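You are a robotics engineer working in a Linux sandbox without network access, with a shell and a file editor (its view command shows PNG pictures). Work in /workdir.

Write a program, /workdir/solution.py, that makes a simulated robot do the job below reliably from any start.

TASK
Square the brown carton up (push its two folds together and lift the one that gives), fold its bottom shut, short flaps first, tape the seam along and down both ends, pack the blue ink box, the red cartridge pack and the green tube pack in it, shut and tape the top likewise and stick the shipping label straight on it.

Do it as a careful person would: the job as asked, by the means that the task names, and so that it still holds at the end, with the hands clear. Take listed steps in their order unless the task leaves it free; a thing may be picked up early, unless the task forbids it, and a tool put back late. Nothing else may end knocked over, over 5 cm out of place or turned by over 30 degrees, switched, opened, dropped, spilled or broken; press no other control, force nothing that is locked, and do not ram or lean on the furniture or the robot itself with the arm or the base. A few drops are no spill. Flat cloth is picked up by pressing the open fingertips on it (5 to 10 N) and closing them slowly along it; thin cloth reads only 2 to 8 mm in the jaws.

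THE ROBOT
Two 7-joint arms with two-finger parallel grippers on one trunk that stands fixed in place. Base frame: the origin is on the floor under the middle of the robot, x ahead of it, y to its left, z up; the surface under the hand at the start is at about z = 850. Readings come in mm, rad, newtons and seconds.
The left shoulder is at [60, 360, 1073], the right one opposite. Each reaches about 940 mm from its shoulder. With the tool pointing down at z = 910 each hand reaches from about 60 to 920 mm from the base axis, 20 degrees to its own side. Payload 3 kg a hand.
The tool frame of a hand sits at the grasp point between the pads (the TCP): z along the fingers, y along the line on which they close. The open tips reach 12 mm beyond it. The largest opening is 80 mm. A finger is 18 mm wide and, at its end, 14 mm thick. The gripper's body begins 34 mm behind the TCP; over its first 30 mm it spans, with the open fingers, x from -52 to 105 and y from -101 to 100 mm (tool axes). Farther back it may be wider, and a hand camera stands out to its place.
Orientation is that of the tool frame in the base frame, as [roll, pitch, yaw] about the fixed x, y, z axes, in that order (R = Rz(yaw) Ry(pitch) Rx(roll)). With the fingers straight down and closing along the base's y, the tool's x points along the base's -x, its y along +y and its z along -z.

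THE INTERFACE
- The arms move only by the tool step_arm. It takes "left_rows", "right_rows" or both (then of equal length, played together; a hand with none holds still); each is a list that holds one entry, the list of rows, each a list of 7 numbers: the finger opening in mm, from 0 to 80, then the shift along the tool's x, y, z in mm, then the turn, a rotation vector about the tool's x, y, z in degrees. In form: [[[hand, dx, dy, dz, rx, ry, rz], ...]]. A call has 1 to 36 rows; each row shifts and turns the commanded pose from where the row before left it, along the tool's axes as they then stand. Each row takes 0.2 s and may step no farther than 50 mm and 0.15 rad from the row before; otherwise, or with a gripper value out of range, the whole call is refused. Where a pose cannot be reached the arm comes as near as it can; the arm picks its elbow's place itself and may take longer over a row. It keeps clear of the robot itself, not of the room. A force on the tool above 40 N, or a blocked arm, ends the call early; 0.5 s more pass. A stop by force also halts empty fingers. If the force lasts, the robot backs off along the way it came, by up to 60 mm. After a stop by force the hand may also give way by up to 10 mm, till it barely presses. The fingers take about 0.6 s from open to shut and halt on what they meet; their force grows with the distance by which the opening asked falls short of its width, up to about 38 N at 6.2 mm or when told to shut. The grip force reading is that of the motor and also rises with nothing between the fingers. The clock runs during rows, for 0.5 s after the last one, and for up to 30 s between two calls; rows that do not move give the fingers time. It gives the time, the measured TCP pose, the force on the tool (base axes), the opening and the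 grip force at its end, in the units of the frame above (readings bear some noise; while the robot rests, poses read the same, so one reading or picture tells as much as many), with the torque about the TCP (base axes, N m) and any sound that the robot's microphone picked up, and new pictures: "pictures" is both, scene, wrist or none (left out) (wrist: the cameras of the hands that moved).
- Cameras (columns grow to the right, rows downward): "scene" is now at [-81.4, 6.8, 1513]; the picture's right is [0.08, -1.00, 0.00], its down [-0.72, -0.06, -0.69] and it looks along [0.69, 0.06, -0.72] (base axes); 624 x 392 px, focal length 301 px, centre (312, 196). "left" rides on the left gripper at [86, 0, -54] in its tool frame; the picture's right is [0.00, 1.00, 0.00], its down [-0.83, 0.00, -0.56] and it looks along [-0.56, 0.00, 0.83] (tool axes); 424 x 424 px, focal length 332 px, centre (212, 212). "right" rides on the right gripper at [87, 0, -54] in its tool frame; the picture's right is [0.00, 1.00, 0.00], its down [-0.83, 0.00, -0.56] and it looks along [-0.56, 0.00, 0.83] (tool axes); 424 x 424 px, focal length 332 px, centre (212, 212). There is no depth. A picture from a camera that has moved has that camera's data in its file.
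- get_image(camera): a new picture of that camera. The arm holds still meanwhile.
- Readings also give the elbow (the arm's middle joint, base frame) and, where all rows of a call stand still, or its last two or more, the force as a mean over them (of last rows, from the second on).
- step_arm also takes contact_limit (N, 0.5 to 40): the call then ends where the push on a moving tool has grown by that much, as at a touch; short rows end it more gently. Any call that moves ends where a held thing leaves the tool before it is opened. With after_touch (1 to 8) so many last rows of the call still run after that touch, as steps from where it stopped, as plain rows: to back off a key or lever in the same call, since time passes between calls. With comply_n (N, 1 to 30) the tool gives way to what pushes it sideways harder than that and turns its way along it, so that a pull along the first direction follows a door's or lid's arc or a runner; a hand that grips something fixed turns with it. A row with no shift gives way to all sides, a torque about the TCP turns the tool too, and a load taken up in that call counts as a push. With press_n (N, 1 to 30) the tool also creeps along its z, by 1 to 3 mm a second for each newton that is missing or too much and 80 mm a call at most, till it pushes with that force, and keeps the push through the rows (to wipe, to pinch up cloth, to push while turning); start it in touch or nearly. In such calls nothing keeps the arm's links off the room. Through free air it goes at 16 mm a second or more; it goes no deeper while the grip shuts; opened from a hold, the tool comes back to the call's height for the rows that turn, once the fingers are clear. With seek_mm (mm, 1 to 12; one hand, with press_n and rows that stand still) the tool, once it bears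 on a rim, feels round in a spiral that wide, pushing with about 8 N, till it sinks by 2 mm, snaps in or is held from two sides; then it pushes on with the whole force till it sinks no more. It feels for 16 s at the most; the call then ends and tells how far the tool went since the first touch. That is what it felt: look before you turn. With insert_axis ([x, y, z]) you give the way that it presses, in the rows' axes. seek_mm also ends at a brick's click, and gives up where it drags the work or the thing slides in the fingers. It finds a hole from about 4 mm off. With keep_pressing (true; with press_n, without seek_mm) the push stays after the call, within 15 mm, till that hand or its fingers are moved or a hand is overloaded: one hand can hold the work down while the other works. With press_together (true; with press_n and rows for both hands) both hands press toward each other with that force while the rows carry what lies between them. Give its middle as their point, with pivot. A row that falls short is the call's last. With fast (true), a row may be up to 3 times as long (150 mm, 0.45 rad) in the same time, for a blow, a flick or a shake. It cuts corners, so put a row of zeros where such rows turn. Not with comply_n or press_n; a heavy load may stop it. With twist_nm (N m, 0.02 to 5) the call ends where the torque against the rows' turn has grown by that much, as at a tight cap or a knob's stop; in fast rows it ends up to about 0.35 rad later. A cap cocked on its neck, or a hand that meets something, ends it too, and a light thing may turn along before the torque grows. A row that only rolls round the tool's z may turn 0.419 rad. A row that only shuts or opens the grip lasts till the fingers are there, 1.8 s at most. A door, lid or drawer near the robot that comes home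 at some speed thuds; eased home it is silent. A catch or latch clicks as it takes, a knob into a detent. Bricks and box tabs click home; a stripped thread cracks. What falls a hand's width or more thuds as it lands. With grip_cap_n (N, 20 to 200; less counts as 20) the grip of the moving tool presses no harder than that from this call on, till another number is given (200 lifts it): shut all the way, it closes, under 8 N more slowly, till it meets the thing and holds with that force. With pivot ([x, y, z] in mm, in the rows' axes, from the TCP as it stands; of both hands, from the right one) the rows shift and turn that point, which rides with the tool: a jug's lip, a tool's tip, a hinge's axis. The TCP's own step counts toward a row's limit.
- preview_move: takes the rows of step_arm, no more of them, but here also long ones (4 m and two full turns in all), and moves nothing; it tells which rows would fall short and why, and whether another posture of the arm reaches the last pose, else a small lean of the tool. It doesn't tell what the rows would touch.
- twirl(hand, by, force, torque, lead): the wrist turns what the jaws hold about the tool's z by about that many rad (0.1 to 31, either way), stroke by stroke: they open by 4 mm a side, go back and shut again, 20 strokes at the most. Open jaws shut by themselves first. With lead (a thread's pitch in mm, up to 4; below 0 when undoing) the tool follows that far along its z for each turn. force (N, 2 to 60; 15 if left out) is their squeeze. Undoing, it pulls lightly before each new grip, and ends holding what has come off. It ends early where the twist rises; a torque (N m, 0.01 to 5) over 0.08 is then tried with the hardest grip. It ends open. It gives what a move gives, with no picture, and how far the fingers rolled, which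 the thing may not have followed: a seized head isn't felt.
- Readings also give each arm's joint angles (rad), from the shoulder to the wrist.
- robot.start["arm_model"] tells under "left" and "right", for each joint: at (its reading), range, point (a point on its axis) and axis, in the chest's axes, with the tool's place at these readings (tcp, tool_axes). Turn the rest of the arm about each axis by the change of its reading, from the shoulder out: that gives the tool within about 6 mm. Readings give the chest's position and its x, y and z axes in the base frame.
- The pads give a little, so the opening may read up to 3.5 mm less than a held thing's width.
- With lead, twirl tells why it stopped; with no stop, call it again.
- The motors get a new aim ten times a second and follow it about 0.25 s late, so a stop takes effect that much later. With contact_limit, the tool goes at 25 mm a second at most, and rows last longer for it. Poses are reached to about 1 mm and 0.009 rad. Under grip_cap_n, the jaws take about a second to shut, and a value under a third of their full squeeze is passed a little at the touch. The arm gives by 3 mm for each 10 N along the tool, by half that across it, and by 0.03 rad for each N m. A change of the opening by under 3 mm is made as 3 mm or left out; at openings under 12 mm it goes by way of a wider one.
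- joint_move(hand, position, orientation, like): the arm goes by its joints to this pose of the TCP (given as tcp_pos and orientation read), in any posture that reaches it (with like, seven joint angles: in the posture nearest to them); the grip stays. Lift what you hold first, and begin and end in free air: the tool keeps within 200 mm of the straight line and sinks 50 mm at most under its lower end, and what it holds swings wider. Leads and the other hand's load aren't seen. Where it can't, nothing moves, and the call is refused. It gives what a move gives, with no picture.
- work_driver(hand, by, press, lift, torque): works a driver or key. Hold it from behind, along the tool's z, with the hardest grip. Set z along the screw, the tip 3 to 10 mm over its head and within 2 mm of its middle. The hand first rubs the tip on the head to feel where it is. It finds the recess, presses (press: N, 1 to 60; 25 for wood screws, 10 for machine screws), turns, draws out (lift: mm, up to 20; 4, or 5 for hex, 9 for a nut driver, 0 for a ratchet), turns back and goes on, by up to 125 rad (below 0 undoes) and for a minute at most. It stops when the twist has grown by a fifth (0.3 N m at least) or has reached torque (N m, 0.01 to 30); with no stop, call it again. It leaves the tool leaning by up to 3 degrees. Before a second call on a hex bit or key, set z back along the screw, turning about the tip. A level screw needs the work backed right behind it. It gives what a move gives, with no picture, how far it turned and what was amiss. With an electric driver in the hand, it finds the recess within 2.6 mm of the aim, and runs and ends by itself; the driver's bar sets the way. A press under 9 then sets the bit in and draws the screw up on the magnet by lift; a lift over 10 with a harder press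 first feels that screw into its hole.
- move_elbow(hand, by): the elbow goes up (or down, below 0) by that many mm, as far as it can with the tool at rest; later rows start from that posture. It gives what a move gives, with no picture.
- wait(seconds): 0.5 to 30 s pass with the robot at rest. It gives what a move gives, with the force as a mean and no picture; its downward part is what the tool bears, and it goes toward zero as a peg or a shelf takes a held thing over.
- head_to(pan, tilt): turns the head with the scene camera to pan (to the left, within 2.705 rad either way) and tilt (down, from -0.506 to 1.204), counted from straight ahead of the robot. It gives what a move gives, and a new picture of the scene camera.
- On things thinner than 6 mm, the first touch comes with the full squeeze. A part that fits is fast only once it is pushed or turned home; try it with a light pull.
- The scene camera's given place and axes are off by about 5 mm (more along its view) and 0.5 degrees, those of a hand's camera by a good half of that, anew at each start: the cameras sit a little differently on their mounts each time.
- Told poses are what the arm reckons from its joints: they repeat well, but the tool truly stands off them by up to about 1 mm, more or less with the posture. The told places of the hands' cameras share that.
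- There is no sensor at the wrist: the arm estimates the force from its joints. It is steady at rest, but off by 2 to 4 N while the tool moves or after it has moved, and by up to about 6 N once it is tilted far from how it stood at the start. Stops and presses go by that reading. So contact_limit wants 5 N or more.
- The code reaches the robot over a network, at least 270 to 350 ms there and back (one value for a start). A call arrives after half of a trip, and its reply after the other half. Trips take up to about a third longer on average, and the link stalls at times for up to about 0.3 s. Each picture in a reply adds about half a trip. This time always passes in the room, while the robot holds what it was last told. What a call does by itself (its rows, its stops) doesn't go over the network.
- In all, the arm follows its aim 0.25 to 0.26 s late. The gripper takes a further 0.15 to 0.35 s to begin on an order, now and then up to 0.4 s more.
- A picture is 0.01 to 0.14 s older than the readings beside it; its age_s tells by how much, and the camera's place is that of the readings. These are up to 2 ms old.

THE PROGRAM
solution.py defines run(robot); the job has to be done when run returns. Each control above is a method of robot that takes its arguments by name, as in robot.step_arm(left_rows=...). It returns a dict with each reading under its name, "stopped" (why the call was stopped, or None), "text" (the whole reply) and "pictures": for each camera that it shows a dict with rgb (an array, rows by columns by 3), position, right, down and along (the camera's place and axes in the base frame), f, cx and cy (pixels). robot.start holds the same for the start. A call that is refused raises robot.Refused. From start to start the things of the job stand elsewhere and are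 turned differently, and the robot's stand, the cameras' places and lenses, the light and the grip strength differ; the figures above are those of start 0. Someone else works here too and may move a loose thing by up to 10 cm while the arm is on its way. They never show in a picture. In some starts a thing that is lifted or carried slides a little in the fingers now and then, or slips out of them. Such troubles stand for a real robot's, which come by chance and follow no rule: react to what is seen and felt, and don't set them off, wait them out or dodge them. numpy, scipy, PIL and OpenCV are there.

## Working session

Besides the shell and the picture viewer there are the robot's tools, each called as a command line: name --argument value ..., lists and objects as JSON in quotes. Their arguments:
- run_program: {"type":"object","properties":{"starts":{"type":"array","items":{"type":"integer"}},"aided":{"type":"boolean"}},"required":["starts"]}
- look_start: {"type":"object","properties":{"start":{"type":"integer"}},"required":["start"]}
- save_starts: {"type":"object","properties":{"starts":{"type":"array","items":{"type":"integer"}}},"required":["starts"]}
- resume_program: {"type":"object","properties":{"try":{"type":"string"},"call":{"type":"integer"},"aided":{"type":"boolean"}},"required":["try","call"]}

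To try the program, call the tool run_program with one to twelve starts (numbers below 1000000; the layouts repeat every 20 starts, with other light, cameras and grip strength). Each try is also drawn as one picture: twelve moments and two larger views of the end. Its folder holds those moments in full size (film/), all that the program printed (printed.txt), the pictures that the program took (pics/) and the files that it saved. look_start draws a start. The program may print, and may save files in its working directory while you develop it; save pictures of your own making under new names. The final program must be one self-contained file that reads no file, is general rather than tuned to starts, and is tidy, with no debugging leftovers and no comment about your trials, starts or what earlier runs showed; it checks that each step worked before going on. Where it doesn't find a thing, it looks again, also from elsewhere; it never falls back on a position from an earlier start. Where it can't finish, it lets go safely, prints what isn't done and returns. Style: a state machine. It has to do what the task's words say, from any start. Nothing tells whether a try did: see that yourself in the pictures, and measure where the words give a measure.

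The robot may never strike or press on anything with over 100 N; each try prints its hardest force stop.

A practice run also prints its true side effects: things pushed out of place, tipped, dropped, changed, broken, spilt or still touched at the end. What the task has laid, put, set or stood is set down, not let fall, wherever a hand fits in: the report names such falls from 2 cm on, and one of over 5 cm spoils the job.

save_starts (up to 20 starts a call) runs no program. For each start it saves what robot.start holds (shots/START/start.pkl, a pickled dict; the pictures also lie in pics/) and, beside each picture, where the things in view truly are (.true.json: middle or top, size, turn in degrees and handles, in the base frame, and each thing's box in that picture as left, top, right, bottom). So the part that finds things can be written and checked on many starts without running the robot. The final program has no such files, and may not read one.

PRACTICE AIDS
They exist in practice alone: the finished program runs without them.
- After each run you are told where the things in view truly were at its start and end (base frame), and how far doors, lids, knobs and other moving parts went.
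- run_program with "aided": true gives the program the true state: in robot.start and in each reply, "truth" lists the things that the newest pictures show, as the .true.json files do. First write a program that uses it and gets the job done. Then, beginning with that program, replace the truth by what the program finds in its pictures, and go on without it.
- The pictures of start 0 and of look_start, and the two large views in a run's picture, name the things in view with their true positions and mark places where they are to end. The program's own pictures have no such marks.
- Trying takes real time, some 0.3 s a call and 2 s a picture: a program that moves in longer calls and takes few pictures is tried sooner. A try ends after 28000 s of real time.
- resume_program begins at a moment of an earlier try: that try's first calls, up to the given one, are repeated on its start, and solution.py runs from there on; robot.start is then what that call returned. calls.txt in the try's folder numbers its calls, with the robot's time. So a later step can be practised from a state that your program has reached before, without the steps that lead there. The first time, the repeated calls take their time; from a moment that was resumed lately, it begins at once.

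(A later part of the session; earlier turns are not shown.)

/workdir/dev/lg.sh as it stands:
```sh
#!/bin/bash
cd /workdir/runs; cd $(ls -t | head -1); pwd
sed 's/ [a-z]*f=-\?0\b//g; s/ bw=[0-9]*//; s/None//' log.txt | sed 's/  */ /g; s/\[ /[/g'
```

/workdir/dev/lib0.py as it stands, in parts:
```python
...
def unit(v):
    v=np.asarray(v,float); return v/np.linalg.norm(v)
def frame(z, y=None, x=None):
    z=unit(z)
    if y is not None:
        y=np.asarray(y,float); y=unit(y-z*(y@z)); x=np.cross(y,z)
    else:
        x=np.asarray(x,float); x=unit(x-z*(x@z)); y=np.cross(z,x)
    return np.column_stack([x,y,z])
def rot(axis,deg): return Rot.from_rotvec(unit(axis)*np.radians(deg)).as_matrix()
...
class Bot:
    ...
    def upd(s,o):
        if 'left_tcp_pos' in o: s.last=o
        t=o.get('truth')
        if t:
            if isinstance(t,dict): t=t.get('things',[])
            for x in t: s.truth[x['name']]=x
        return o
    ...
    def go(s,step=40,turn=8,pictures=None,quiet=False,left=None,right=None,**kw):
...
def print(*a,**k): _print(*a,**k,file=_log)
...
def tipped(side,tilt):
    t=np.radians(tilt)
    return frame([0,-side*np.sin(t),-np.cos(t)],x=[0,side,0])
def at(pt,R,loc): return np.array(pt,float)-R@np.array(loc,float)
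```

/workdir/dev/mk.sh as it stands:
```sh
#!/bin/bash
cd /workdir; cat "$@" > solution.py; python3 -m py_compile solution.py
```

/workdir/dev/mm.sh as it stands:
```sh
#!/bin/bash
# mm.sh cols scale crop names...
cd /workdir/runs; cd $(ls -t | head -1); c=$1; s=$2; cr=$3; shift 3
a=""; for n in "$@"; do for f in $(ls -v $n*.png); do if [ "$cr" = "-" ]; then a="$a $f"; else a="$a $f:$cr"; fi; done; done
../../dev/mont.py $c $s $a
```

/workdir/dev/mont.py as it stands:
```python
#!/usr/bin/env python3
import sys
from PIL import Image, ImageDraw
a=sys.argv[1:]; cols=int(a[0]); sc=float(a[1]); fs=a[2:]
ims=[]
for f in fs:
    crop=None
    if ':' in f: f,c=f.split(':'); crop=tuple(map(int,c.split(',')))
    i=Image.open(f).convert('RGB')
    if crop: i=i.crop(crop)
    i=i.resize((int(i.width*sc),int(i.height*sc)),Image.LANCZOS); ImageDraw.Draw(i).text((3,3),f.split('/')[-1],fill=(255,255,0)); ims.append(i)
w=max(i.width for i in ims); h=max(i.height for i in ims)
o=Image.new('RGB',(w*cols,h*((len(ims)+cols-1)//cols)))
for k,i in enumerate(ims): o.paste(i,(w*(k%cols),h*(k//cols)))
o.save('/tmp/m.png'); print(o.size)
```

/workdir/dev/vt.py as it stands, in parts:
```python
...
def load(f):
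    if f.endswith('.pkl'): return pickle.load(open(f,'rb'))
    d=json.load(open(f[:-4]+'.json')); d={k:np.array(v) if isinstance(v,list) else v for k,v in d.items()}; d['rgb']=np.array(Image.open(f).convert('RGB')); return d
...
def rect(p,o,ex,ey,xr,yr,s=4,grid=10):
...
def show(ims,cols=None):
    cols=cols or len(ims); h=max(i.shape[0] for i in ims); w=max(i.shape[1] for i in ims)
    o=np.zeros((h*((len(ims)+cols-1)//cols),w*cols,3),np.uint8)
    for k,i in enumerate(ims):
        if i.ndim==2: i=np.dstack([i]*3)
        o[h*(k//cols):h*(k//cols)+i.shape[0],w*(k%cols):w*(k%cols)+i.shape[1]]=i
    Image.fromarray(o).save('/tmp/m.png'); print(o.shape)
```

resume_program --try "009_start3" --call 32 --aided true

```text
start 3: the program ran to its end; ended at 66 s after 6 calls; force stops 2, the hardest at 47 N; side effects: ord gun is still touched; picture: runs/010_start3/film.png
truly, at the start (base frame, mm): brown carton middle [550.0, 25.0, 852.0], turned -90.0 degrees; blue ink box middle [702.0, 375.0, 872.0], turned -84.0 degrees; brown carton inside top [503.0, 25.0, 928.0], turned -90.0 degrees; red cartridge pack middle [567.0, 374.0, 867.0], turned -171.0 degrees; green tube pack middle [716.0, 210.0, 863.0], turned -143.0 degrees; shipping label middle [575.0, -490.0, 925.0], turned -90.0 degrees; brown carton back top flap middle [641.0, -125.0, 861.0], turned to 0.0 degrees (shut 90.0, open 0.0); brown carton back wall middle [550.0, -125.0, 861.0], turned to 178.0 degrees (shut 90.0, open 0.0); red tape gun middle [569.0, -351.0, 879.0], turned 10.0 degrees; brown carton back bottom flap middle [459.0, -125.0, 861.0], turned to 0.0 degrees (shut 90.0, open 0.0); brown carton front top flap middle [641.0, 25.0, 852.0], turned to 0.0 degrees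 (shut 90.0, open 0.0); brown carton left top flap middle [637.0, 60.0, 858.0], turned to 0.0 degrees (shut 90.0, open 0.0); carton leaflet middle [919.0, -20.0, 983.0], turned -90.0 degrees; brown carton left wall middle [550.0, 60.0, 858.0], turned to 2.0 degrees (shut 90.0, open 0.0); brown carton front bottom flap middle [459.0, 25.0, 852.0], turned to 0.0 degrees (shut 90.0, open 0.0); label feeder middle [601.0, -490.0, 887.0], turned -90.0 degrees
truly, at the end (base frame, mm): blue ink box middle [702.0, 375.0, 872.0], turned -84.0 degrees; brown carton inside top [504.0, 25.0, 928.0], turned -90.0 degrees; red cartridge pack middle [567.0, 374.0, 867.0], turned -171.0 degrees; green tube pack middle [716.0, 210.0, 863.0], turned -143.0 degrees; shipping label middle [575.0, -490.0, 925.0], turned -90.0 degrees; red tape gun middle [615.0, -181.0, 1080.0], turned -166.0 degrees; brown carton back wall middle [551.0, -125.0, 861.0], turned to 178.0 degrees (shut 90.0, open 0.0); brown carton back top flap middle [642.0, -125.0, 861.0], turned to 0.4 degrees (shut 90.0, open 0.0); brown carton back bottom flap middle [459.0, -125.0, 861.0], turned to 0.0 degrees (shut 90.0, open 0.0); brown carton front top flap middle [642.0, 25.0, 852.0], turned to 0.1 degrees (shut 90.0, open 0.0); brown carton left wall middle [551.0, 60.0, 858.0], turned to 2.0 degrees (shut 90.0, open 0.0); brown carton front bottom flap middle [460.0, 25.0, 852.0], turned to 0.1 degrees (shut 90.0, open 0.0); brown carton left top flap middle [638.0, 60.0, 858.0], turned to 0.0 degrees (shut 90.0, open 0.0); brown carton left bottom flap middle [463.0, 60.0, 858.0], turned to 0.0 degrees (shut 90.0, open 0.0); carton leaflet middle [919.0, -20.0, 983.0], turned -90.0 degrees; label feeder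 middle [601.0, -490.0, 887.0], turned -90.0 degrees
truly, parts that move: brown carton back top flap turns from 90 (shut) to 0 (open) degrees: 0 at the start, 0 to 0.7 on the way, 0.4 at the end; brown carton back wall turns from 90 (shut) to 0 (open) degrees: 178 at the start, 178 to 178 on the way, 178 at the end; brown carton back bottom flap turns from 90 (shut) to 0 (open) degrees: 0 at the start, 0 to 0 on the way, 0 at the end; brown carton front top flap turns from 90 (shut) to 0 (open) degrees: 0 at the start, 0 to 0.1 on the way, 0.1 at the end; brown carton left top flap turns from 90 (shut) to 0 (open) degrees: 0 at the start, 0 to 0 on the way, 0 at the end; brown carton left wall turns from 90 (shut) to 0 (open) degrees: 2 at the start, 2 to 2 on the way, 2 at the end; brown carton front bottom flap turns from 90 (shut) to 0 (open) degrees: 0 at the start, 0 to 0.1 on the way, 0.1 at the end; brown carton left bottom flap turns from 90 (shut) to 0 (open) degrees: 0 at the start, 0 to 0 on the way, 0 at the end
```

```bash
cd /workdir; dev/lg.sh | cut -c1-200; grep -o "'name': '[a-z ]*'" runs/010*/log.txt | tr '\n' ' '; dev/mm.sh 2 1.6 - v; python3 -c "
from PIL import Image
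a=Image.open('/tmp/m.png');b=Image.open('/tmp/m2.png').resize((a.width,333));o=Image.new('RGB',(a.width,a.height+333));o.paste(a);o.paste(b,(0,a.height));o.point(lambda v:255*(v/255)**.7).save('/tmp/m.png')"
```

```text
/workdir/runs/010_start3
t59 l [559.7 60.5 949.6] F[-0.7 -1.2 -0.4] g60.0 
t61 l [540.5 -11.6 969.2] F[-0.5 0.2 -3. ] g80.1 
t63 r [621.4 -181.4 1131.2] F[2.7 0.5 -7.3] g21.9 
t65 l [570.4 -101.4 969.9] F[-2.6 6.2 1.2] g80.1 
[{'name': 'blue ink box', 'centre': [702.0, 375.0, 872.0], 'size': [128.0, 44.0, 44.0], 'yaw': -84.0, 'tilt': 0, 'foot_top_z': [850.0, 894.0]}, {'name': 'red cartridge pack', 'centre': [567.0, 374.0, 
'name': 'blue ink box' 'name': 'red cartridge pack' 'name': 'green tube pack' 'name': 'shipping label' 'name': 'red tape gun' 'name': 'brown carton back wall' 'name': 'brown carton back top flap' 'name': 'brown carton back bottom flap' 'name': 'brown carton front top flap' 'name': 'brown carton left wall' 'name': 'brown carton front bottom flap' 'name': 'brown carton left top flap' 'name': 'brown carton left bottom flap' 'name': 'carton leaflet' 'name': 'label feeder' (1356, 678)
```

View /tmp/m.png

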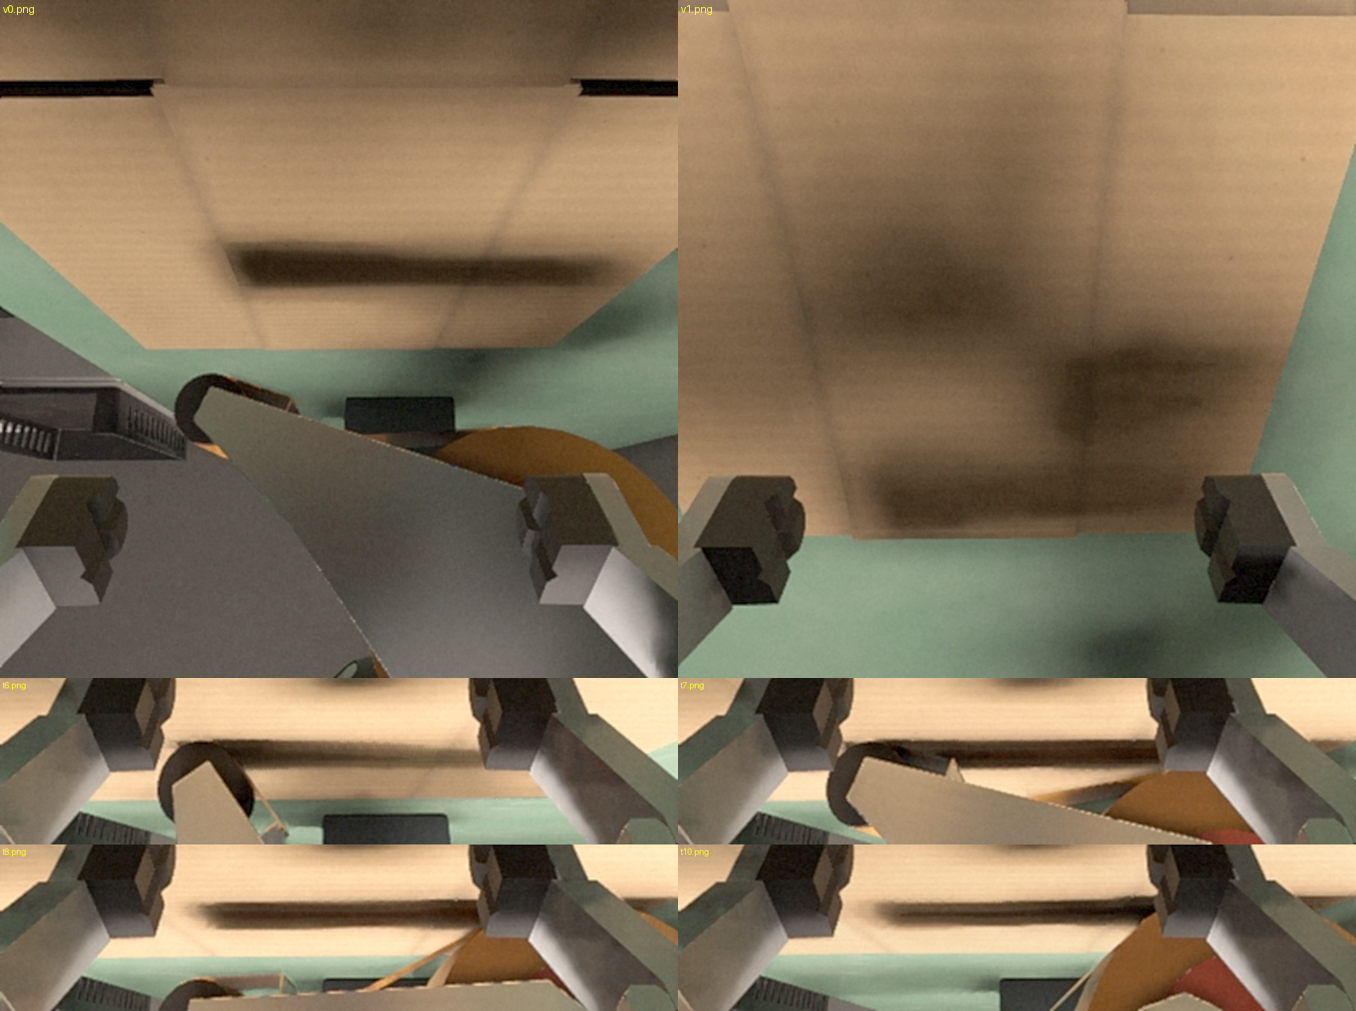

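```bash
cd /workdir
python3 -c "
import sys; sys.path.insert(0,'/workdir/dev')
from vt import *
ims=[]
for s in range(20):
    p=pickle.load(open(f'shots/{s}/start.pkl','rb'))['pictures']['scene']
    i=rect(p,[0,0,852],[0,-1,0],[1,0,0],(-500,700),(150,1050),0.31,100); cv2.putText(i,str(s),(170,270),0,.6,(255,255,255),2); ims.append(i)
show(ims,5)"
```

```text
(1116, 1860, 3)
```

View /tmp/m.png

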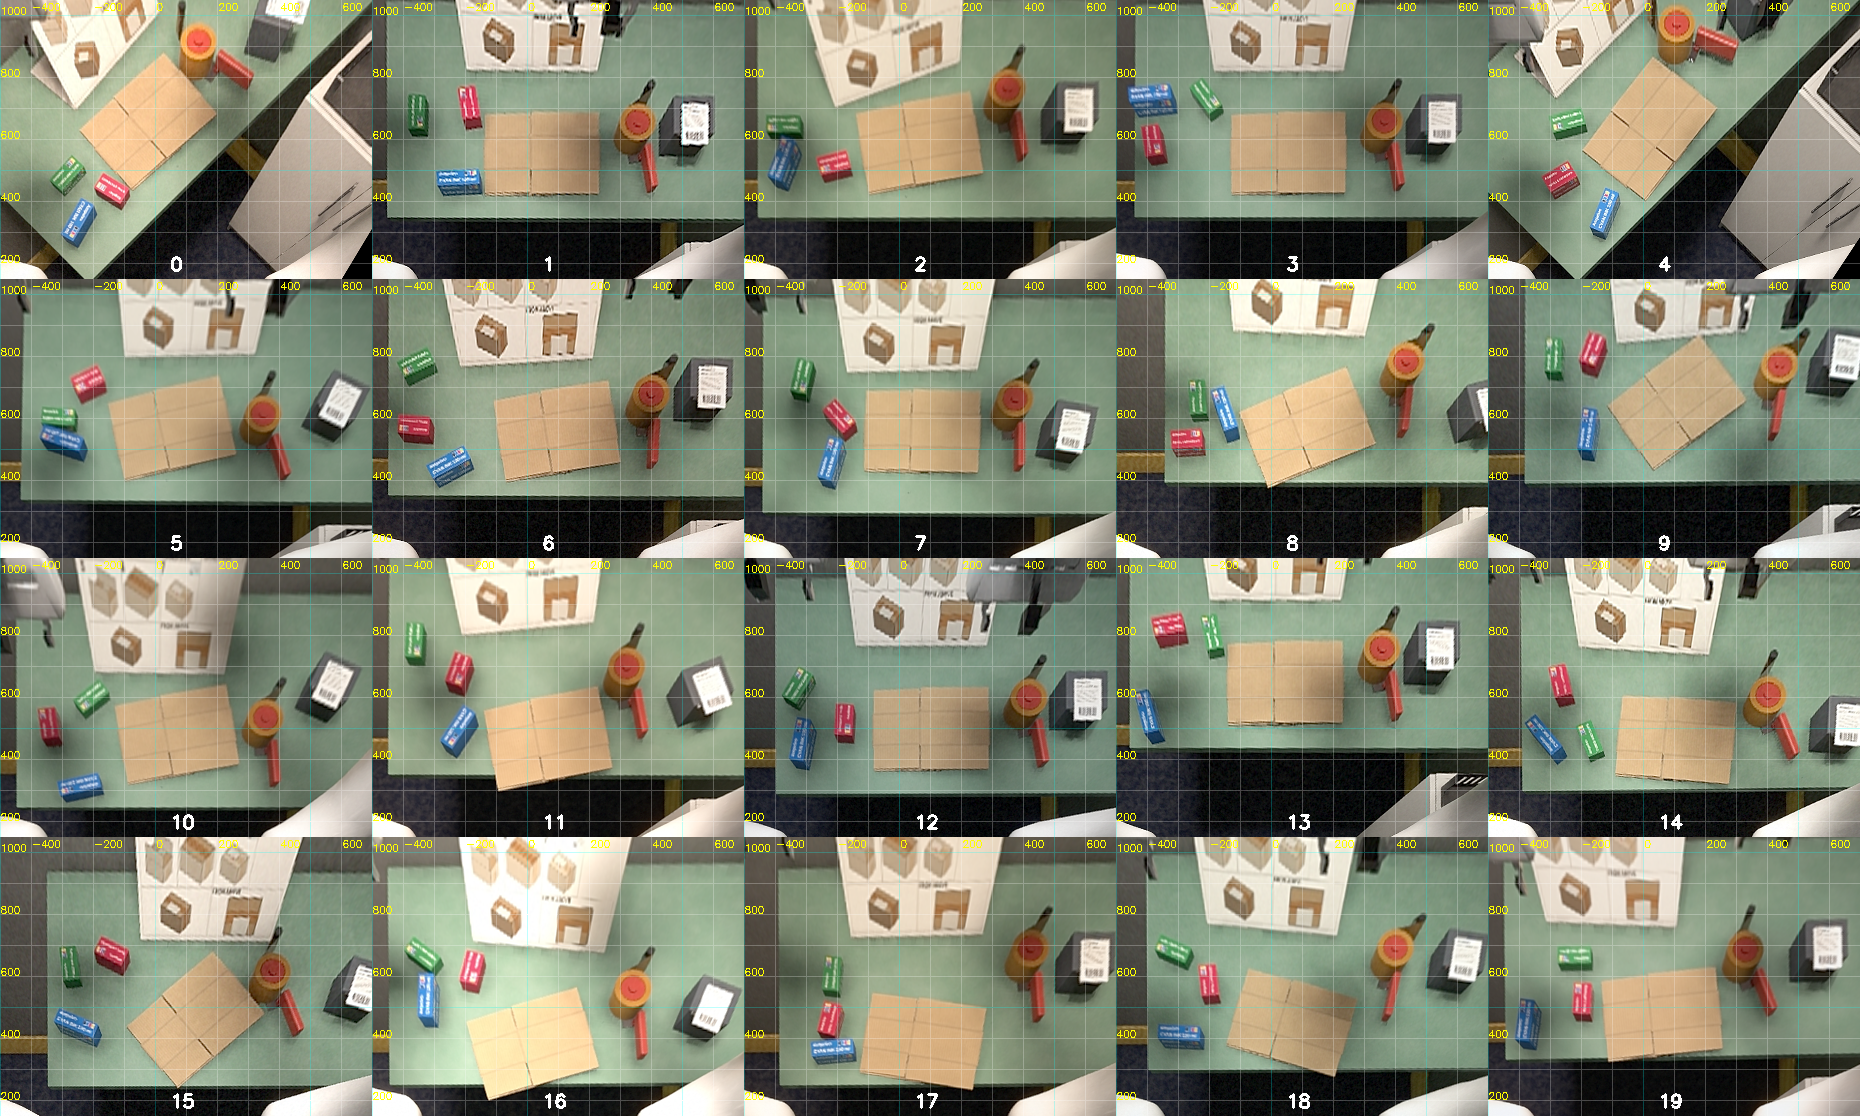

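```bash
cd /workdir && cat >> dev/lib0.py <<'EOF'
def lerp(a,b,k):
    a=np.array(a,float); b=np.array(b,float); return [a+(b-a)*(j+1)/k for j in range(k)]
def folds(c,a,psi,tip,yaw,gl,gr,sq,e=0,dz=0):
    Rc=rot([0,0,1],yaw)@rot([0,1,0],tip)@rot([1,0,0],psi)@np.column_stack([[0,1,0],[0,0,1],[1,0,0]])
    s=np.array([-np.cos(np.radians(a)),np.sin(np.radians(a)),0]); d=np.array([110,0,0])-75*s; d=d-sq*unit(d)
    out=[]
    for side,g in((1,gl),(-1,gr)):
        ang=np.radians(a/2-side*g); z=side*np.array([-np.cos(ang),np.sin(ang),0])
        R=Rc@frame(z,y=[0,0,side])
        out.append((at(np.array(c)+Rc@(side*d+[0,-dz,e]),R,[-9,0,12]),R))
    return out
EOF
cat > dev/e7.py <<'EOF'
def run(robot):
    b=Bot(robot)
    RL=tipped(1,4); RR=tipped(-1,6); loc=[-9,0,12]
    b.go(left=[([550,160,1000],RL,60),(at([550,145,865],RL,loc),)],right=[([550,-255,1000],RR,60),(at([550,-245,865],RR,loc),)])
    b.go(left=[(at([550,140,853],RL,loc),),(at([550,128,853],RL,loc),)],right=[(at([550,-240,858.3],RR,loc),),(at([550,-228,858.3],RR,loc),)],step=3)
    def cen(a,psi):
        return 853.5+110*np.sin(np.radians(psi))+75*np.sin(np.radians(a-psi))
    prev=np.array([550,-50,cen(2,0),2,0,0,0,87,83,7])
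    for k,n in [([550,-50,cen(10,0),10,0,0,0,91,79,7],5),([550,-50,cen(20,0),20,0,0,0,96,74,5],5),([550,-50,cen(35,12)+5,35,12,0,0,75,65,3],8),([550,-50,1015,55,27.5,0,0,20,20,2],20),
          ([550,-50,1025,65,32.5,45,0,20,20,2],12),([550,-50,983,80,40,90,0,20,20,2],12),([550,-50,980,110,55,90,0,30,10,2],10),([550,-50,980,140,70,90,0,45,0,2],10),([550,-50,979,110,55,90,0,30,10,2],10),([550,-50,979,90,45,90,0,30,10,2],10),([550,-50,979,70,35,90,0,30,10,2],10),([550,-50,979,40,20,90,0,30,10,2],10)]:
        w=[folds(x[:3],*x[3:],dz=.5) for x in lerp(prev,k,n)]; prev=k
        b.go(left=[x[0] for x in w],right=[x[1] for x in w]); b.st('a%d'%b.n); b.n+=1
    print(b.last['left_joint angles'],b.last['right_joint angles'])
    b.upd(robot.wait(seconds=10)); b.st()
EOF
dev/mk.sh dev/lib0.py dev/e7.py
```

```text
(no output)
```

run_program --starts '[3]' --aided true

```text
start 3: the program ran to its end; ended at 60 s after 28 calls; force stops 0; side effects: ord gun is still touched; picture: runs/011_start3/film.png
truly, at the start (base frame, mm): brown carton middle [550.0, 25.0, 852.0], turned -90.0 degrees; blue ink box middle [702.0, 375.0, 872.0], turned -84.0 degrees; brown carton inside top [503.0, 25.0, 928.0], turned -90.0 degrees; red cartridge pack middle [567.0, 374.0, 867.0], turned -171.0 degrees; green tube pack middle [716.0, 210.0, 863.0], turned -143.0 degrees; shipping label middle [575.0, -490.0, 925.0], turned -90.0 degrees; brown carton back top flap middle [641.0, -125.0, 861.0], turned to 0.0 degrees (shut 90.0, open 0.0); brown carton back wall middle [550.0, -125.0, 861.0], turned to 178.0 degrees (shut 90.0, open 0.0); red tape gun middle [569.0, -351.0, 879.0], turned 10.0 degrees; brown carton back bottom flap middle [459.0, -125.0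, 861.0], turned to 0.0 degrees (shut 90.0, open 0.0); brown carton front top flap middle [641.0, 25.0, 852.0], turned to 0.0 degrees (shut 90.0, open 0.0); brown carton left top flap middle [637.0, 60.0, 858.0], turned to 0.0 degrees (shut 90.0, open 0.0); carton leaflet middle [919.0, -20.0, 983.0], turned -90.0 degrees; brown carton left wall middle [550.0, 60.0, 858.0], turned to 2.0 degrees (shut 90.0, open 0.0); brown carton front bottom flap middle [459.0, 25.0, 852.0], turned to 0.0 degrees (shut 90.0, open 0.0); label feeder middle [601.0, -490.0, 887.0], turned -90.0 degrees
truly, at the end (base frame, mm): brown carton middle [490.0, 5.0, 979.0], turned -140.0 degrees; blue ink box middle [702.0, 375.0, 872.0], turned -84.0 degrees; brown carton inside top [539.0, -53.0, 1026.0], turned -140.0 degrees; red cartridge pack middle [567.0, 374.0, 867.0], turned -171.0 degrees; green tube pack middle [716.0, 210.0, 863.0], turned -143.0 degrees; shipping label middle [578.0, -505.0, 925.0], turned -91.0 degrees; brown carton right wall middle [458.0, -122.0, 979.0], turned to 94.2 degrees (shut 90.0, open 0.0); brown carton left wall middle [629.0, 23.0, 979.0], turned to 94.2 degrees (shut 90.0, open 0.0); brown carton back wall middle [597.0, -105.0, 979.0], turned to 85.8 degrees (shut 90.0, open 0.0); brown carton right bottom flap middle [458.0, -122.0, 1066.0], turned to -0.0 degrees (shut 90.0, open 0.0); brown carton right top flap middle [459.0, -122.0, 892.0], turned to 1.2 degrees (shut 90.0, open 0.0); brown carton left bottom flap middle [629.0, 23.0, 1066.0], turned to 0.0 degrees (shut 90.0, open 0.0); brown carton left top flap middle [629.0, 23.0, 892.0], turned to -1.1 degrees (shut 90.0, open 0.0); brown carton back bottom flap middle [597.0,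 -105.0, 1070.0], turned to 0.0 degrees (shut 90.0, open 0.0); brown carton back top flap middle [597.0, -104.0, 888.0], turned to 0.0 degrees (shut 90.0, open 0.0); brown carton front bottom flap middle [490.0, 5.0, 1070.0], turned to 0.1 degrees (shut 90.0, open 0.0)
truly, parts that move: brown carton back top flap turns from 90 (shut) to 0 (open) degrees: 0 at the start, 0 to 0.1 on the way, 0 at the end; brown carton back wall turns from 90 (shut) to 0 (open) degrees: 178 at the start, 45 to 178 on the way, 85.8 at the end; brown carton back bottom flap turns from 90 (shut) to 0 (open) degrees: 0 at the start, 0 to 0 on the way, 0 at the end; brown carton front top flap turns from 90 (shut) to 0 (open) degrees: 0 at the start, 0 to 0.9 on the way, 0.9 at the end; brown carton left top flap turns from 90 (shut) to 0 (open) degrees: 0 at the start, -1.1 to 0 on the way, -1.1 at the end; brown carton left wall turns from 90 (shut) to 0 (open) degrees: 2 at the start, 2 to 135 on the way, 94.2 at the end; brown carton front bottom flap turns from 90 (shut) to 0 (open) degrees: 0 at the start, 0 to 0.1 on the way, 0.1 at the end; brown carton left bottom flap turns from 90 (shut) to 0 (open) degrees: 0 at the start, 0 to 0 on the way, 0 at the end
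```

```bash
cd /workdir; dev/lg.sh; dev/mm.sh 4 1.2 160,40,460,260 a
```

```text
/workdir/runs/011_start3
t4 l [550. 154.8 876.3] F[0.4 -0.2 0.2] g60.0 | r [550. -254.8 876.1] F[1.3 -1.6 -1.4] g60.0 
t7 l [551.3 144.2 864.4] F[0.3 14.7 1.9] g60.0 | r [550.7 -244.3 869.5] F[1.1 -14.1 -1.5] g60.0 
t8 l [551. 143.4 864.5] F[0.5 16.3 -1.2] g60.0 | r [550.8 -243.1 889.7] F[0.5 -16.8 -1.1] g60.0 
 a0 C[551, 24, 852] yaw-90.0 tilt0 lw=10 
t11 l [550.7 140.4 864.6] F[1.2 11.5 -1.7] g60.0 | r [550.4 -239.9 915.3] F[1.2 -12.5 -2.1] g60.0 
 a1 C[551, 20, 852] yaw-90.0 tilt0 lw=20 
t14 l [550.8 137.3 912.4] F[-0.1 4.3 -1.8] g60.0 | r [549.7 -237.1 925.3] F[0.9 -5.8 -1.4] g60.0 
 a2 C[551, 18, 877] yaw-90.0 tilt13 lw=38 
t20 l [550.1 127.6 1027.2] F[-0.4 2.9 -6.2] g60.0 | r [550.2 -227.1 994.9] F[3.2 -2.9 -2.7] g60.0 
 a3 C[550, 17, 977] yaw-90.0 tilt28 rw=56 lw=56 
t23 l [560. 119. 1035.1] F[0.2 2.6 -5.8] g60.0 | r [533.2 -218.7 1008. ] F[3. -3. -1.3] g60.0 
 a4 C[519, 13, 993] yaw-115.0 tilt54 rw=67 lw=67 
t27 l [568.1 105.2 983.2] F[0.6 3.4 -5.8] g60.0 | r [525.6 -204.4 989.6] F[9. -1.8 18.3] g60.0 
 a5 C[498, 7, 985] yaw-131.0 tilt89 rw=83 lw=83 rtf=1 ltf=-1 ftf=1 
t31 l [576.2 69.1 980.1] F[0.9 3.8 -5.2] g60.0 | r [516.4 -168. 983.3] F[2.5 -3.9 9.3] g60.0 
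 a6 C[485, -8, 981] yaw-146.0 tilt89 rw=113 lw=113 rtf=1 ltf=-1 ftf=1 
 OFF left 11.7 0.8 [-0.01, 0.876, 0.307, 1.414, 1.018, 1.873, -0.707]
t34 l [590.4 36.5 979.4] F[9.2 22.1 -5.3] g60.0 | r [507.1 -131.3 978. ] F[-6. -18.8 -2.4] g60.0 
 a7 C[483, -14, 979] yaw-161.0 tilt90 rw=135 lw=135 rtf=1 ltf=-1 ftf=1 
t38 l [576.1 70. 979.6] F[-0.4 1.6 -6.2] g60.0 | r [514.6 -167.6 979.1] F[1.6 -1.5 -0.9] g60.0 
 a8 C[483, -5, 979] yaw-147.0 tilt90 rw=112 lw=112 rtf=1 ltf=-1 ftf=1 
t41 l [572.5 94.2 979.4] F[-0.1 0.8 -5. ] g60.0 | r [518.7 -190.8 979.5] F[4.1 1.4 -1.9] g60.0 
 a9 C[490, 5, 979] yaw-140.0 tilt90 lw=94 rw=94 ltf=-1 rtf=1 
t45 l [568.1 115.1 979.4] F[0.4 1.5 -4.7] g60.0 | r [521.9 -208.8 981. ] F[3.2 7.2 4.8] g60.0 
 a10 C[490, 5, 979] yaw-140.0 tilt90 rw=94 lw=94 rtf=1 ltf=-1 
 OFF right 11.1 1.1 [-0.164, 0.38, -0.003, 2.197, 1.272, 1.77, -1.04]
t48 l [559.7 138.2 979.2] F[0.1 0.5 -3.9] g60.0 | r [527.3 -225.1 982.4] F[-2.3 17.2 5.8] g60.0 
 a11 C[490, 5, 979] yaw-140.0 tilt90 rw=94 lw=94 rtf=1 ltf=-1 
[-0.183, 0.611, 0.248, 1.845, 1.093, 1.789, -0.892] [-0.164, 0.38, -0.003, 2.197, 1.272, 1.77, -1.04]
 C[490, 5, 979] yaw-140.0 tilt90 rw=94 lw=94 rtf=1 ltf=-1 
(1440, 792)
```

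View /tmp/m.png

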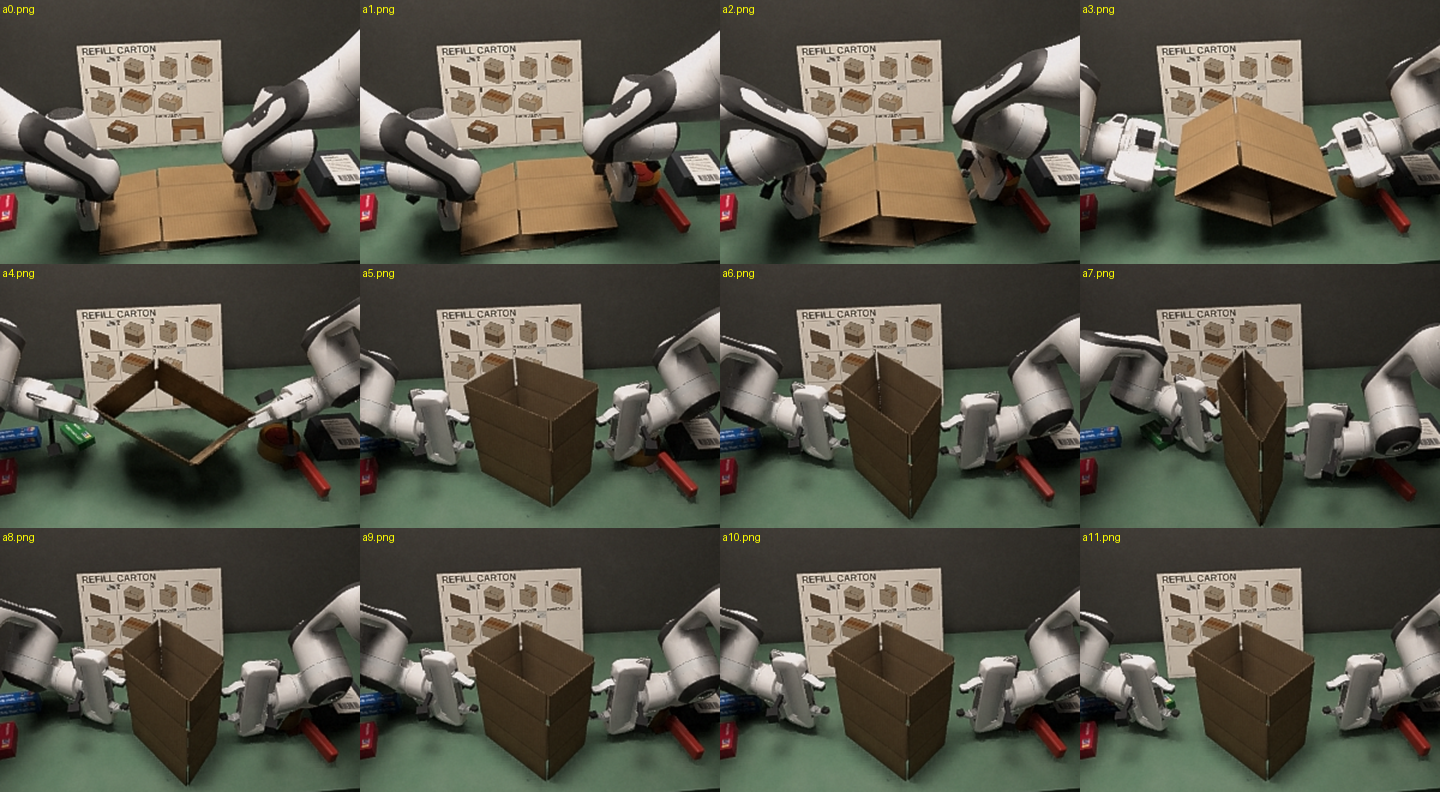

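```bash
cd /workdir
cat >> dev/lib0.py <<'EOF'
def cframe(b):
    T=b.truth; l=np.array(T['brown carton left wall']['centre']); r=np.array(T['brown carton right wall']['centre'])
    c=(l+r)/2; ex=l-r; ex[2]=0; ex=unit(ex)
    if ex[0]<0: ex=-ex
    return c,np.column_stack([ex,np.cross([0,0,1],ex),[0,0,1]])
EOF
cat > dev/e8.py <<'EOF'
def run(robot):
    b=Bot(robot); b.st(); c,F=cframe(b); print(c,F)
    W=lambda *p: c+F@np.array(p,float)
    b.go(left=[(b.cmd['left'][0]+[0,15,0],),(b.cmd['left'][0]+[0,40,180],)],right=[(b.cmd['right'][0]+[0,-5,10],),(b.cmd['right'][0]+[0,-40,180],)])
    RR=F@frame([1,0,-1],y=[0,1,0]); RL=F@rot([1,0,0],30)@frame([0,0,-1],x=[0,1,0])
    b.go(left=[(at(W(135,40,190),RL,[0,0,12]),RL,0)],right=[(at(W(-150,0,30),RR,[-9,0,12]),RR,60)])
    b.go(left=[(at(W(135,40,110),RL,[0,0,12]),RL,0)],right=[(at(W(-116,0,30),RR,[-9,0,12]),RR,60)],step=10)
    def mv(*pts):
        b.go(left=[(at(W(x,40,49+z),RL,[-9,0,12]),) for x,z in pts],step=6); b.st('f%d'%b.n); b.n+=1
    mv((90,55)); mv((65,30),(60,2)); mv((60,80)); mv((125,80),(90,55),(65,30),(60,2),(75,-5)); mv((78,-12)); mv((80,-19));mv((60,0),(60,80))
    b.upd(robot.wait(seconds=20)); b.st()
EOF
dev/mk.sh dev/lib0.py dev/e8.py
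```

```text
(no output)
```

resume_program --try "011_start3" --call 22 --aided true

```text
start 3: the program ran to its end; ended at 100 s after 20 calls; force stops 0; side effects: none; picture: runs/012_start3/film.png
truly, at the start (base frame, mm): brown carton middle [550.0, 25.0, 852.0], turned -90.0 degrees; blue ink box middle [702.0, 375.0, 872.0], turned -84.0 degrees; brown carton inside top [503.0, 25.0, 928.0], turned -90.0 degrees; red cartridge pack middle [567.0, 374.0, 867.0], turned -171.0 degrees; green tube pack middle [716.0, 210.0, 863.0], turned -143.0 degrees; shipping label middle [575.0, -490.0, 925.0], turned -90.0 degrees; brown carton back top flap middle [641.0, -125.0, 861.0], turned to 0.0 degrees (shut 90.0, open 0.0); brown carton back wall middle [550.0, -125.0, 861.0], turned to 178.0 degrees (shut 90.0, open 0.0); red tape gun middle [569.0, -351.0, 879.0], turned 10.0 degrees; brown carton back bottom flap middle [459.0, -125.0, 861.0], turned to 0.0 degrees (shut 90.0, open 0.0); brown carton front top flap middle [641.0, 25.0, 852.0], turned to 0.0 degrees (shut 90.0, open 0.0); brown carton left top flap middle [637.0, 60.0, 858.0], turned to 0.0 degrees (shut 90.0, open 0.0); carton leaflet middle [919.0, -20.0, 983.0], turned -90.0 degrees; brown carton left wall middle [550.0, 60.0, 858.0], turned to 2.0 degrees (shut 90.0, open 0.0); brown carton front bottom flap middle [459.0, 25.0, 852.0], turned to 0.0 degrees (shut 90.0, open 0.0); label feeder middle [601.0, -490.0, 887.0], turned -90.0 degrees
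truly, at the end (base frame, mm): brown carton middle [502.0, 2.0, 979.0], turned -138.0 degrees; blue ink box middle [702.0, 375.0, 872.0], turned -84.0 degrees; red cartridge pack middle [567.0, 374.0, 867.0], turned -171.0 degrees; green tube pack middle [716.0, 210.0, 863.0], turned -143.0 degrees; shipping label middle [575.0, -490.0, 925.0], turned -90.0 degrees; brown carton right wall middle [468.0, -132.0, 979.0], turned to 87.2 degrees (shut 90.0, open 0.0); brown carton right bottom flap middle [468.0, -132.0, 1066.0], turned to -0.0 degrees (shut 90.0, open 0.0); brown carton front bottom flap middle [502.0, 2.0, 1070.0], turned to 0.1 degrees (shut 90.0, open 0.0); brown carton left bottom flap middle [610.0, -2.0, 1051.0], turned to 54.2 degrees (shut 90.0, open 0.0); brown carton right top flap middle [468.0, -132.0, 892.0], turned to 1.1 degrees (shut 90.0, open 0.0); brown carton back bottom flap middle [600.0, -116.0, 1070.0], turned to 0.0 degrees (shut 90.0, open 0.0); brown carton back wall middle [600.0, -116.0, 979.0], turned to 92.8 degrees (shut 90.0, open 0.0); brown carton left wall middle [633.0, 18.0, 979.0], turned to 87.2 degrees (shut 90.0, open 0.0); brown carton back top flap middle [599.0, -116.0, 888.0], turned to 1.2 degrees (shut 90.0, open 0.0); brown carton front top flap middle [502.0, 2.0, 888.0], turned to 0.6 degrees (shut 90.0, open 0.0); brown carton left top flap middle [634.0, 19.0, 892.0], turned to -1.0 degrees (shut 90.0, open 0.0)
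truly, parts that move: brown carton back top flap turns from 90 (shut) to 0 (open) degrees: 0 at the start, 0 to 2.1 on the way, 1.2 at the end; brown carton back wall turns from 90 (shut) to 0 (open) degrees: 178 at the start, 45 to 178 on the way, 92.8 at the end; brown carton back bottom flap turns from 90 (shut) to 0 (open) degrees: 0 at the start, 0 to 0 on the way, 0 at the end; brown carton front top flap turns from 90 (shut) to 0 (open) degrees: 0 at the start, -1.2 to 2.1 on the way, 0.6 at the end; brown carton left top flap turns from 90 (shut) to 0 (open) degrees: 0 at the start, -1.1 to 0 on the way, -1 at the end; brown carton left wall turns from 90 (shut) to 0 (open) degrees: 2 at the start, 2 to 135 on the way, 87.2 at the end; brown carton front bottom flap turns from 90 (shut) to 0 (open) degrees: 0 at the start, 0 to 0.1 on the way, 0.1 at the end; brown carton left bottom flap turns from 90 (shut) to 0 (open) degrees: 0 at the start, 0 to 98.6 on the way, 54.2 at the end
```

```bash
cd /workdir; dev/lg.sh; dev/mm.sh 4 1.2 160,20,460,240 f0 f1 f2 f3 f4 f5 f6
```

```text
/workdir/runs/012_start3
 C[490, 5, 979] yaw-140.0 tilt90 lw=94 rw=94 ltf=-1 rtf=1 
[543.5 -49.5 979. ] [[0.8 -0.6 0. ]
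 [0.6 0.8 0. ]
 [0. 0. 1. ]]
t44 l [572.8 133.8 1158.7] F[-0.6 1.9 -5.9] g60.0 | r [519.4 -232.8 1159.4] F[2.9 0. -2. ] g60.0 
 TEXT left hand out of reach, approached as far as the arm can: row 12 (row 12: the arm is stretched; short by 7.0 mm and 0.122 rad)
 OFF left 15.4 14.9 [0.372, 0.796, 0.206, 0.565, -0.056, 2.26, -0.29]
 OFF right 15.2 7.4 [0.103, -0.543, 0.489, 2.84, 1.621, 0.394, -1.492]
t48 l [615.1 75.2 1175. ] F[1.5 -0.3 1.1] g0.0 | r [425.4 -162.4 1022.7] F[0.3 0.9 -3.6] g60.0 
 OFF left 21.4 15.5 [0.382, 0.625, 0.152, 1.031, 0.012, 1.955, -0.291]
 OFF right 15.2 7.5 [0.08, -0.415, 0.52, 2.733, 1.646, 0.346, -1.525]
t50 l [607.5 57.2 1110.7] F[-0.4 2.3 27.9] g0.0 | r [450.4 -140.5 1023.2] F[-0.4 -1.7 -1.4] g60.0 
 OFF left 17.6 14.9 [0.415, 0.532, 0.171, 1.194, 0.031, 1.887, -0.23]
t52 l [571.7 31.5 1104.8] F[2.2 2.4 2.9] g0.0 
 f0 C[491, 6, 980] yaw-138.0 tilt90 rw=91 lbf=35 rtf=1 lw=91 ftf=2 ltf=-1 
 OFF left 31.6 14.9 [0.452, 0.518, 0.192, 1.333, 0.049, 1.756, -0.176]
t56 l [546.2 -0.8 1060.9] F[1.3 3.1 3.7] g0.0 
 f1 C[494, 4, 979] yaw-140.0 tilt90 rw=92 lbf=78 lw=92 rtf=1 ftf=1 ltf=-1 
 OFF left 16.9 15.0 [0.436, 0.513, 0.19, 1.152, 0.047, 1.946, -0.185]
t60 l [552.9 15.6 1135.8] F[-0.2 0. -0.2] g0.0 
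 f2 C[495, 6, 979] yaw-139.0 tilt90 rw=90 lbf=40 rtf=1 lw=90 btf=1 ftf=1 
 OFF left 32.5 15.0 [0.435, 0.538, 0.194, 1.33, 0.038, 1.745, -0.195]
t68 l [556. 6.8 1050.7] F[-0.4 0.5 3.4] g0.0 
 f3 C[511, 12, 979] yaw-140.0 tilt90 rw=87 lbf=86 lw=87 rtf=1 ltf=-1 
 OFF left 34.3 15.0 [0.435, 0.543, 0.192, 1.34, 0.037, 1.73, -0.197]
t70 l [557. 7. 1043.1] F[0.3 0.6 3.4] g0.0 
 f4 C[513, 12, 979] yaw-140.0 tilt90 rw=87 lbf=93 lw=87 rtf=1 ltf=-1 btf=2 
 OFF left 35.2 15.0 [0.435, 0.55, 0.192, 1.347, 0.035, 1.716, -0.199]
t72 l [558.2 7.3 1036.2] F[1.1 0. 3. ] g0.0 
 f5 C[513, 12, 979] yaw-140.0 tilt90 rw=87 lbf=99 lw=87 rtf=1 ftf=1 ltf=-1 btf=1 
 OFF left 16.8 15.0 [0.429, 0.513, 0.199, 1.152, 0.044, 1.948, -0.183]
t78 l [553.2 15.7 1135.9] F[0.2 0.1 -0.3] g0.0 
 f6 C[502, 2, 979] yaw-138.0 tilt90 rw=87 lbf=54 rtf=1 lw=87 btf=1 ftf=1 ltf=-1 
 C[502, 2, 979] yaw-138.0 tilt90 rw=87 lbf=54 rtf=1 lw=87 btf=1 ftf=1 ltf=-1 
(1440, 528)
```

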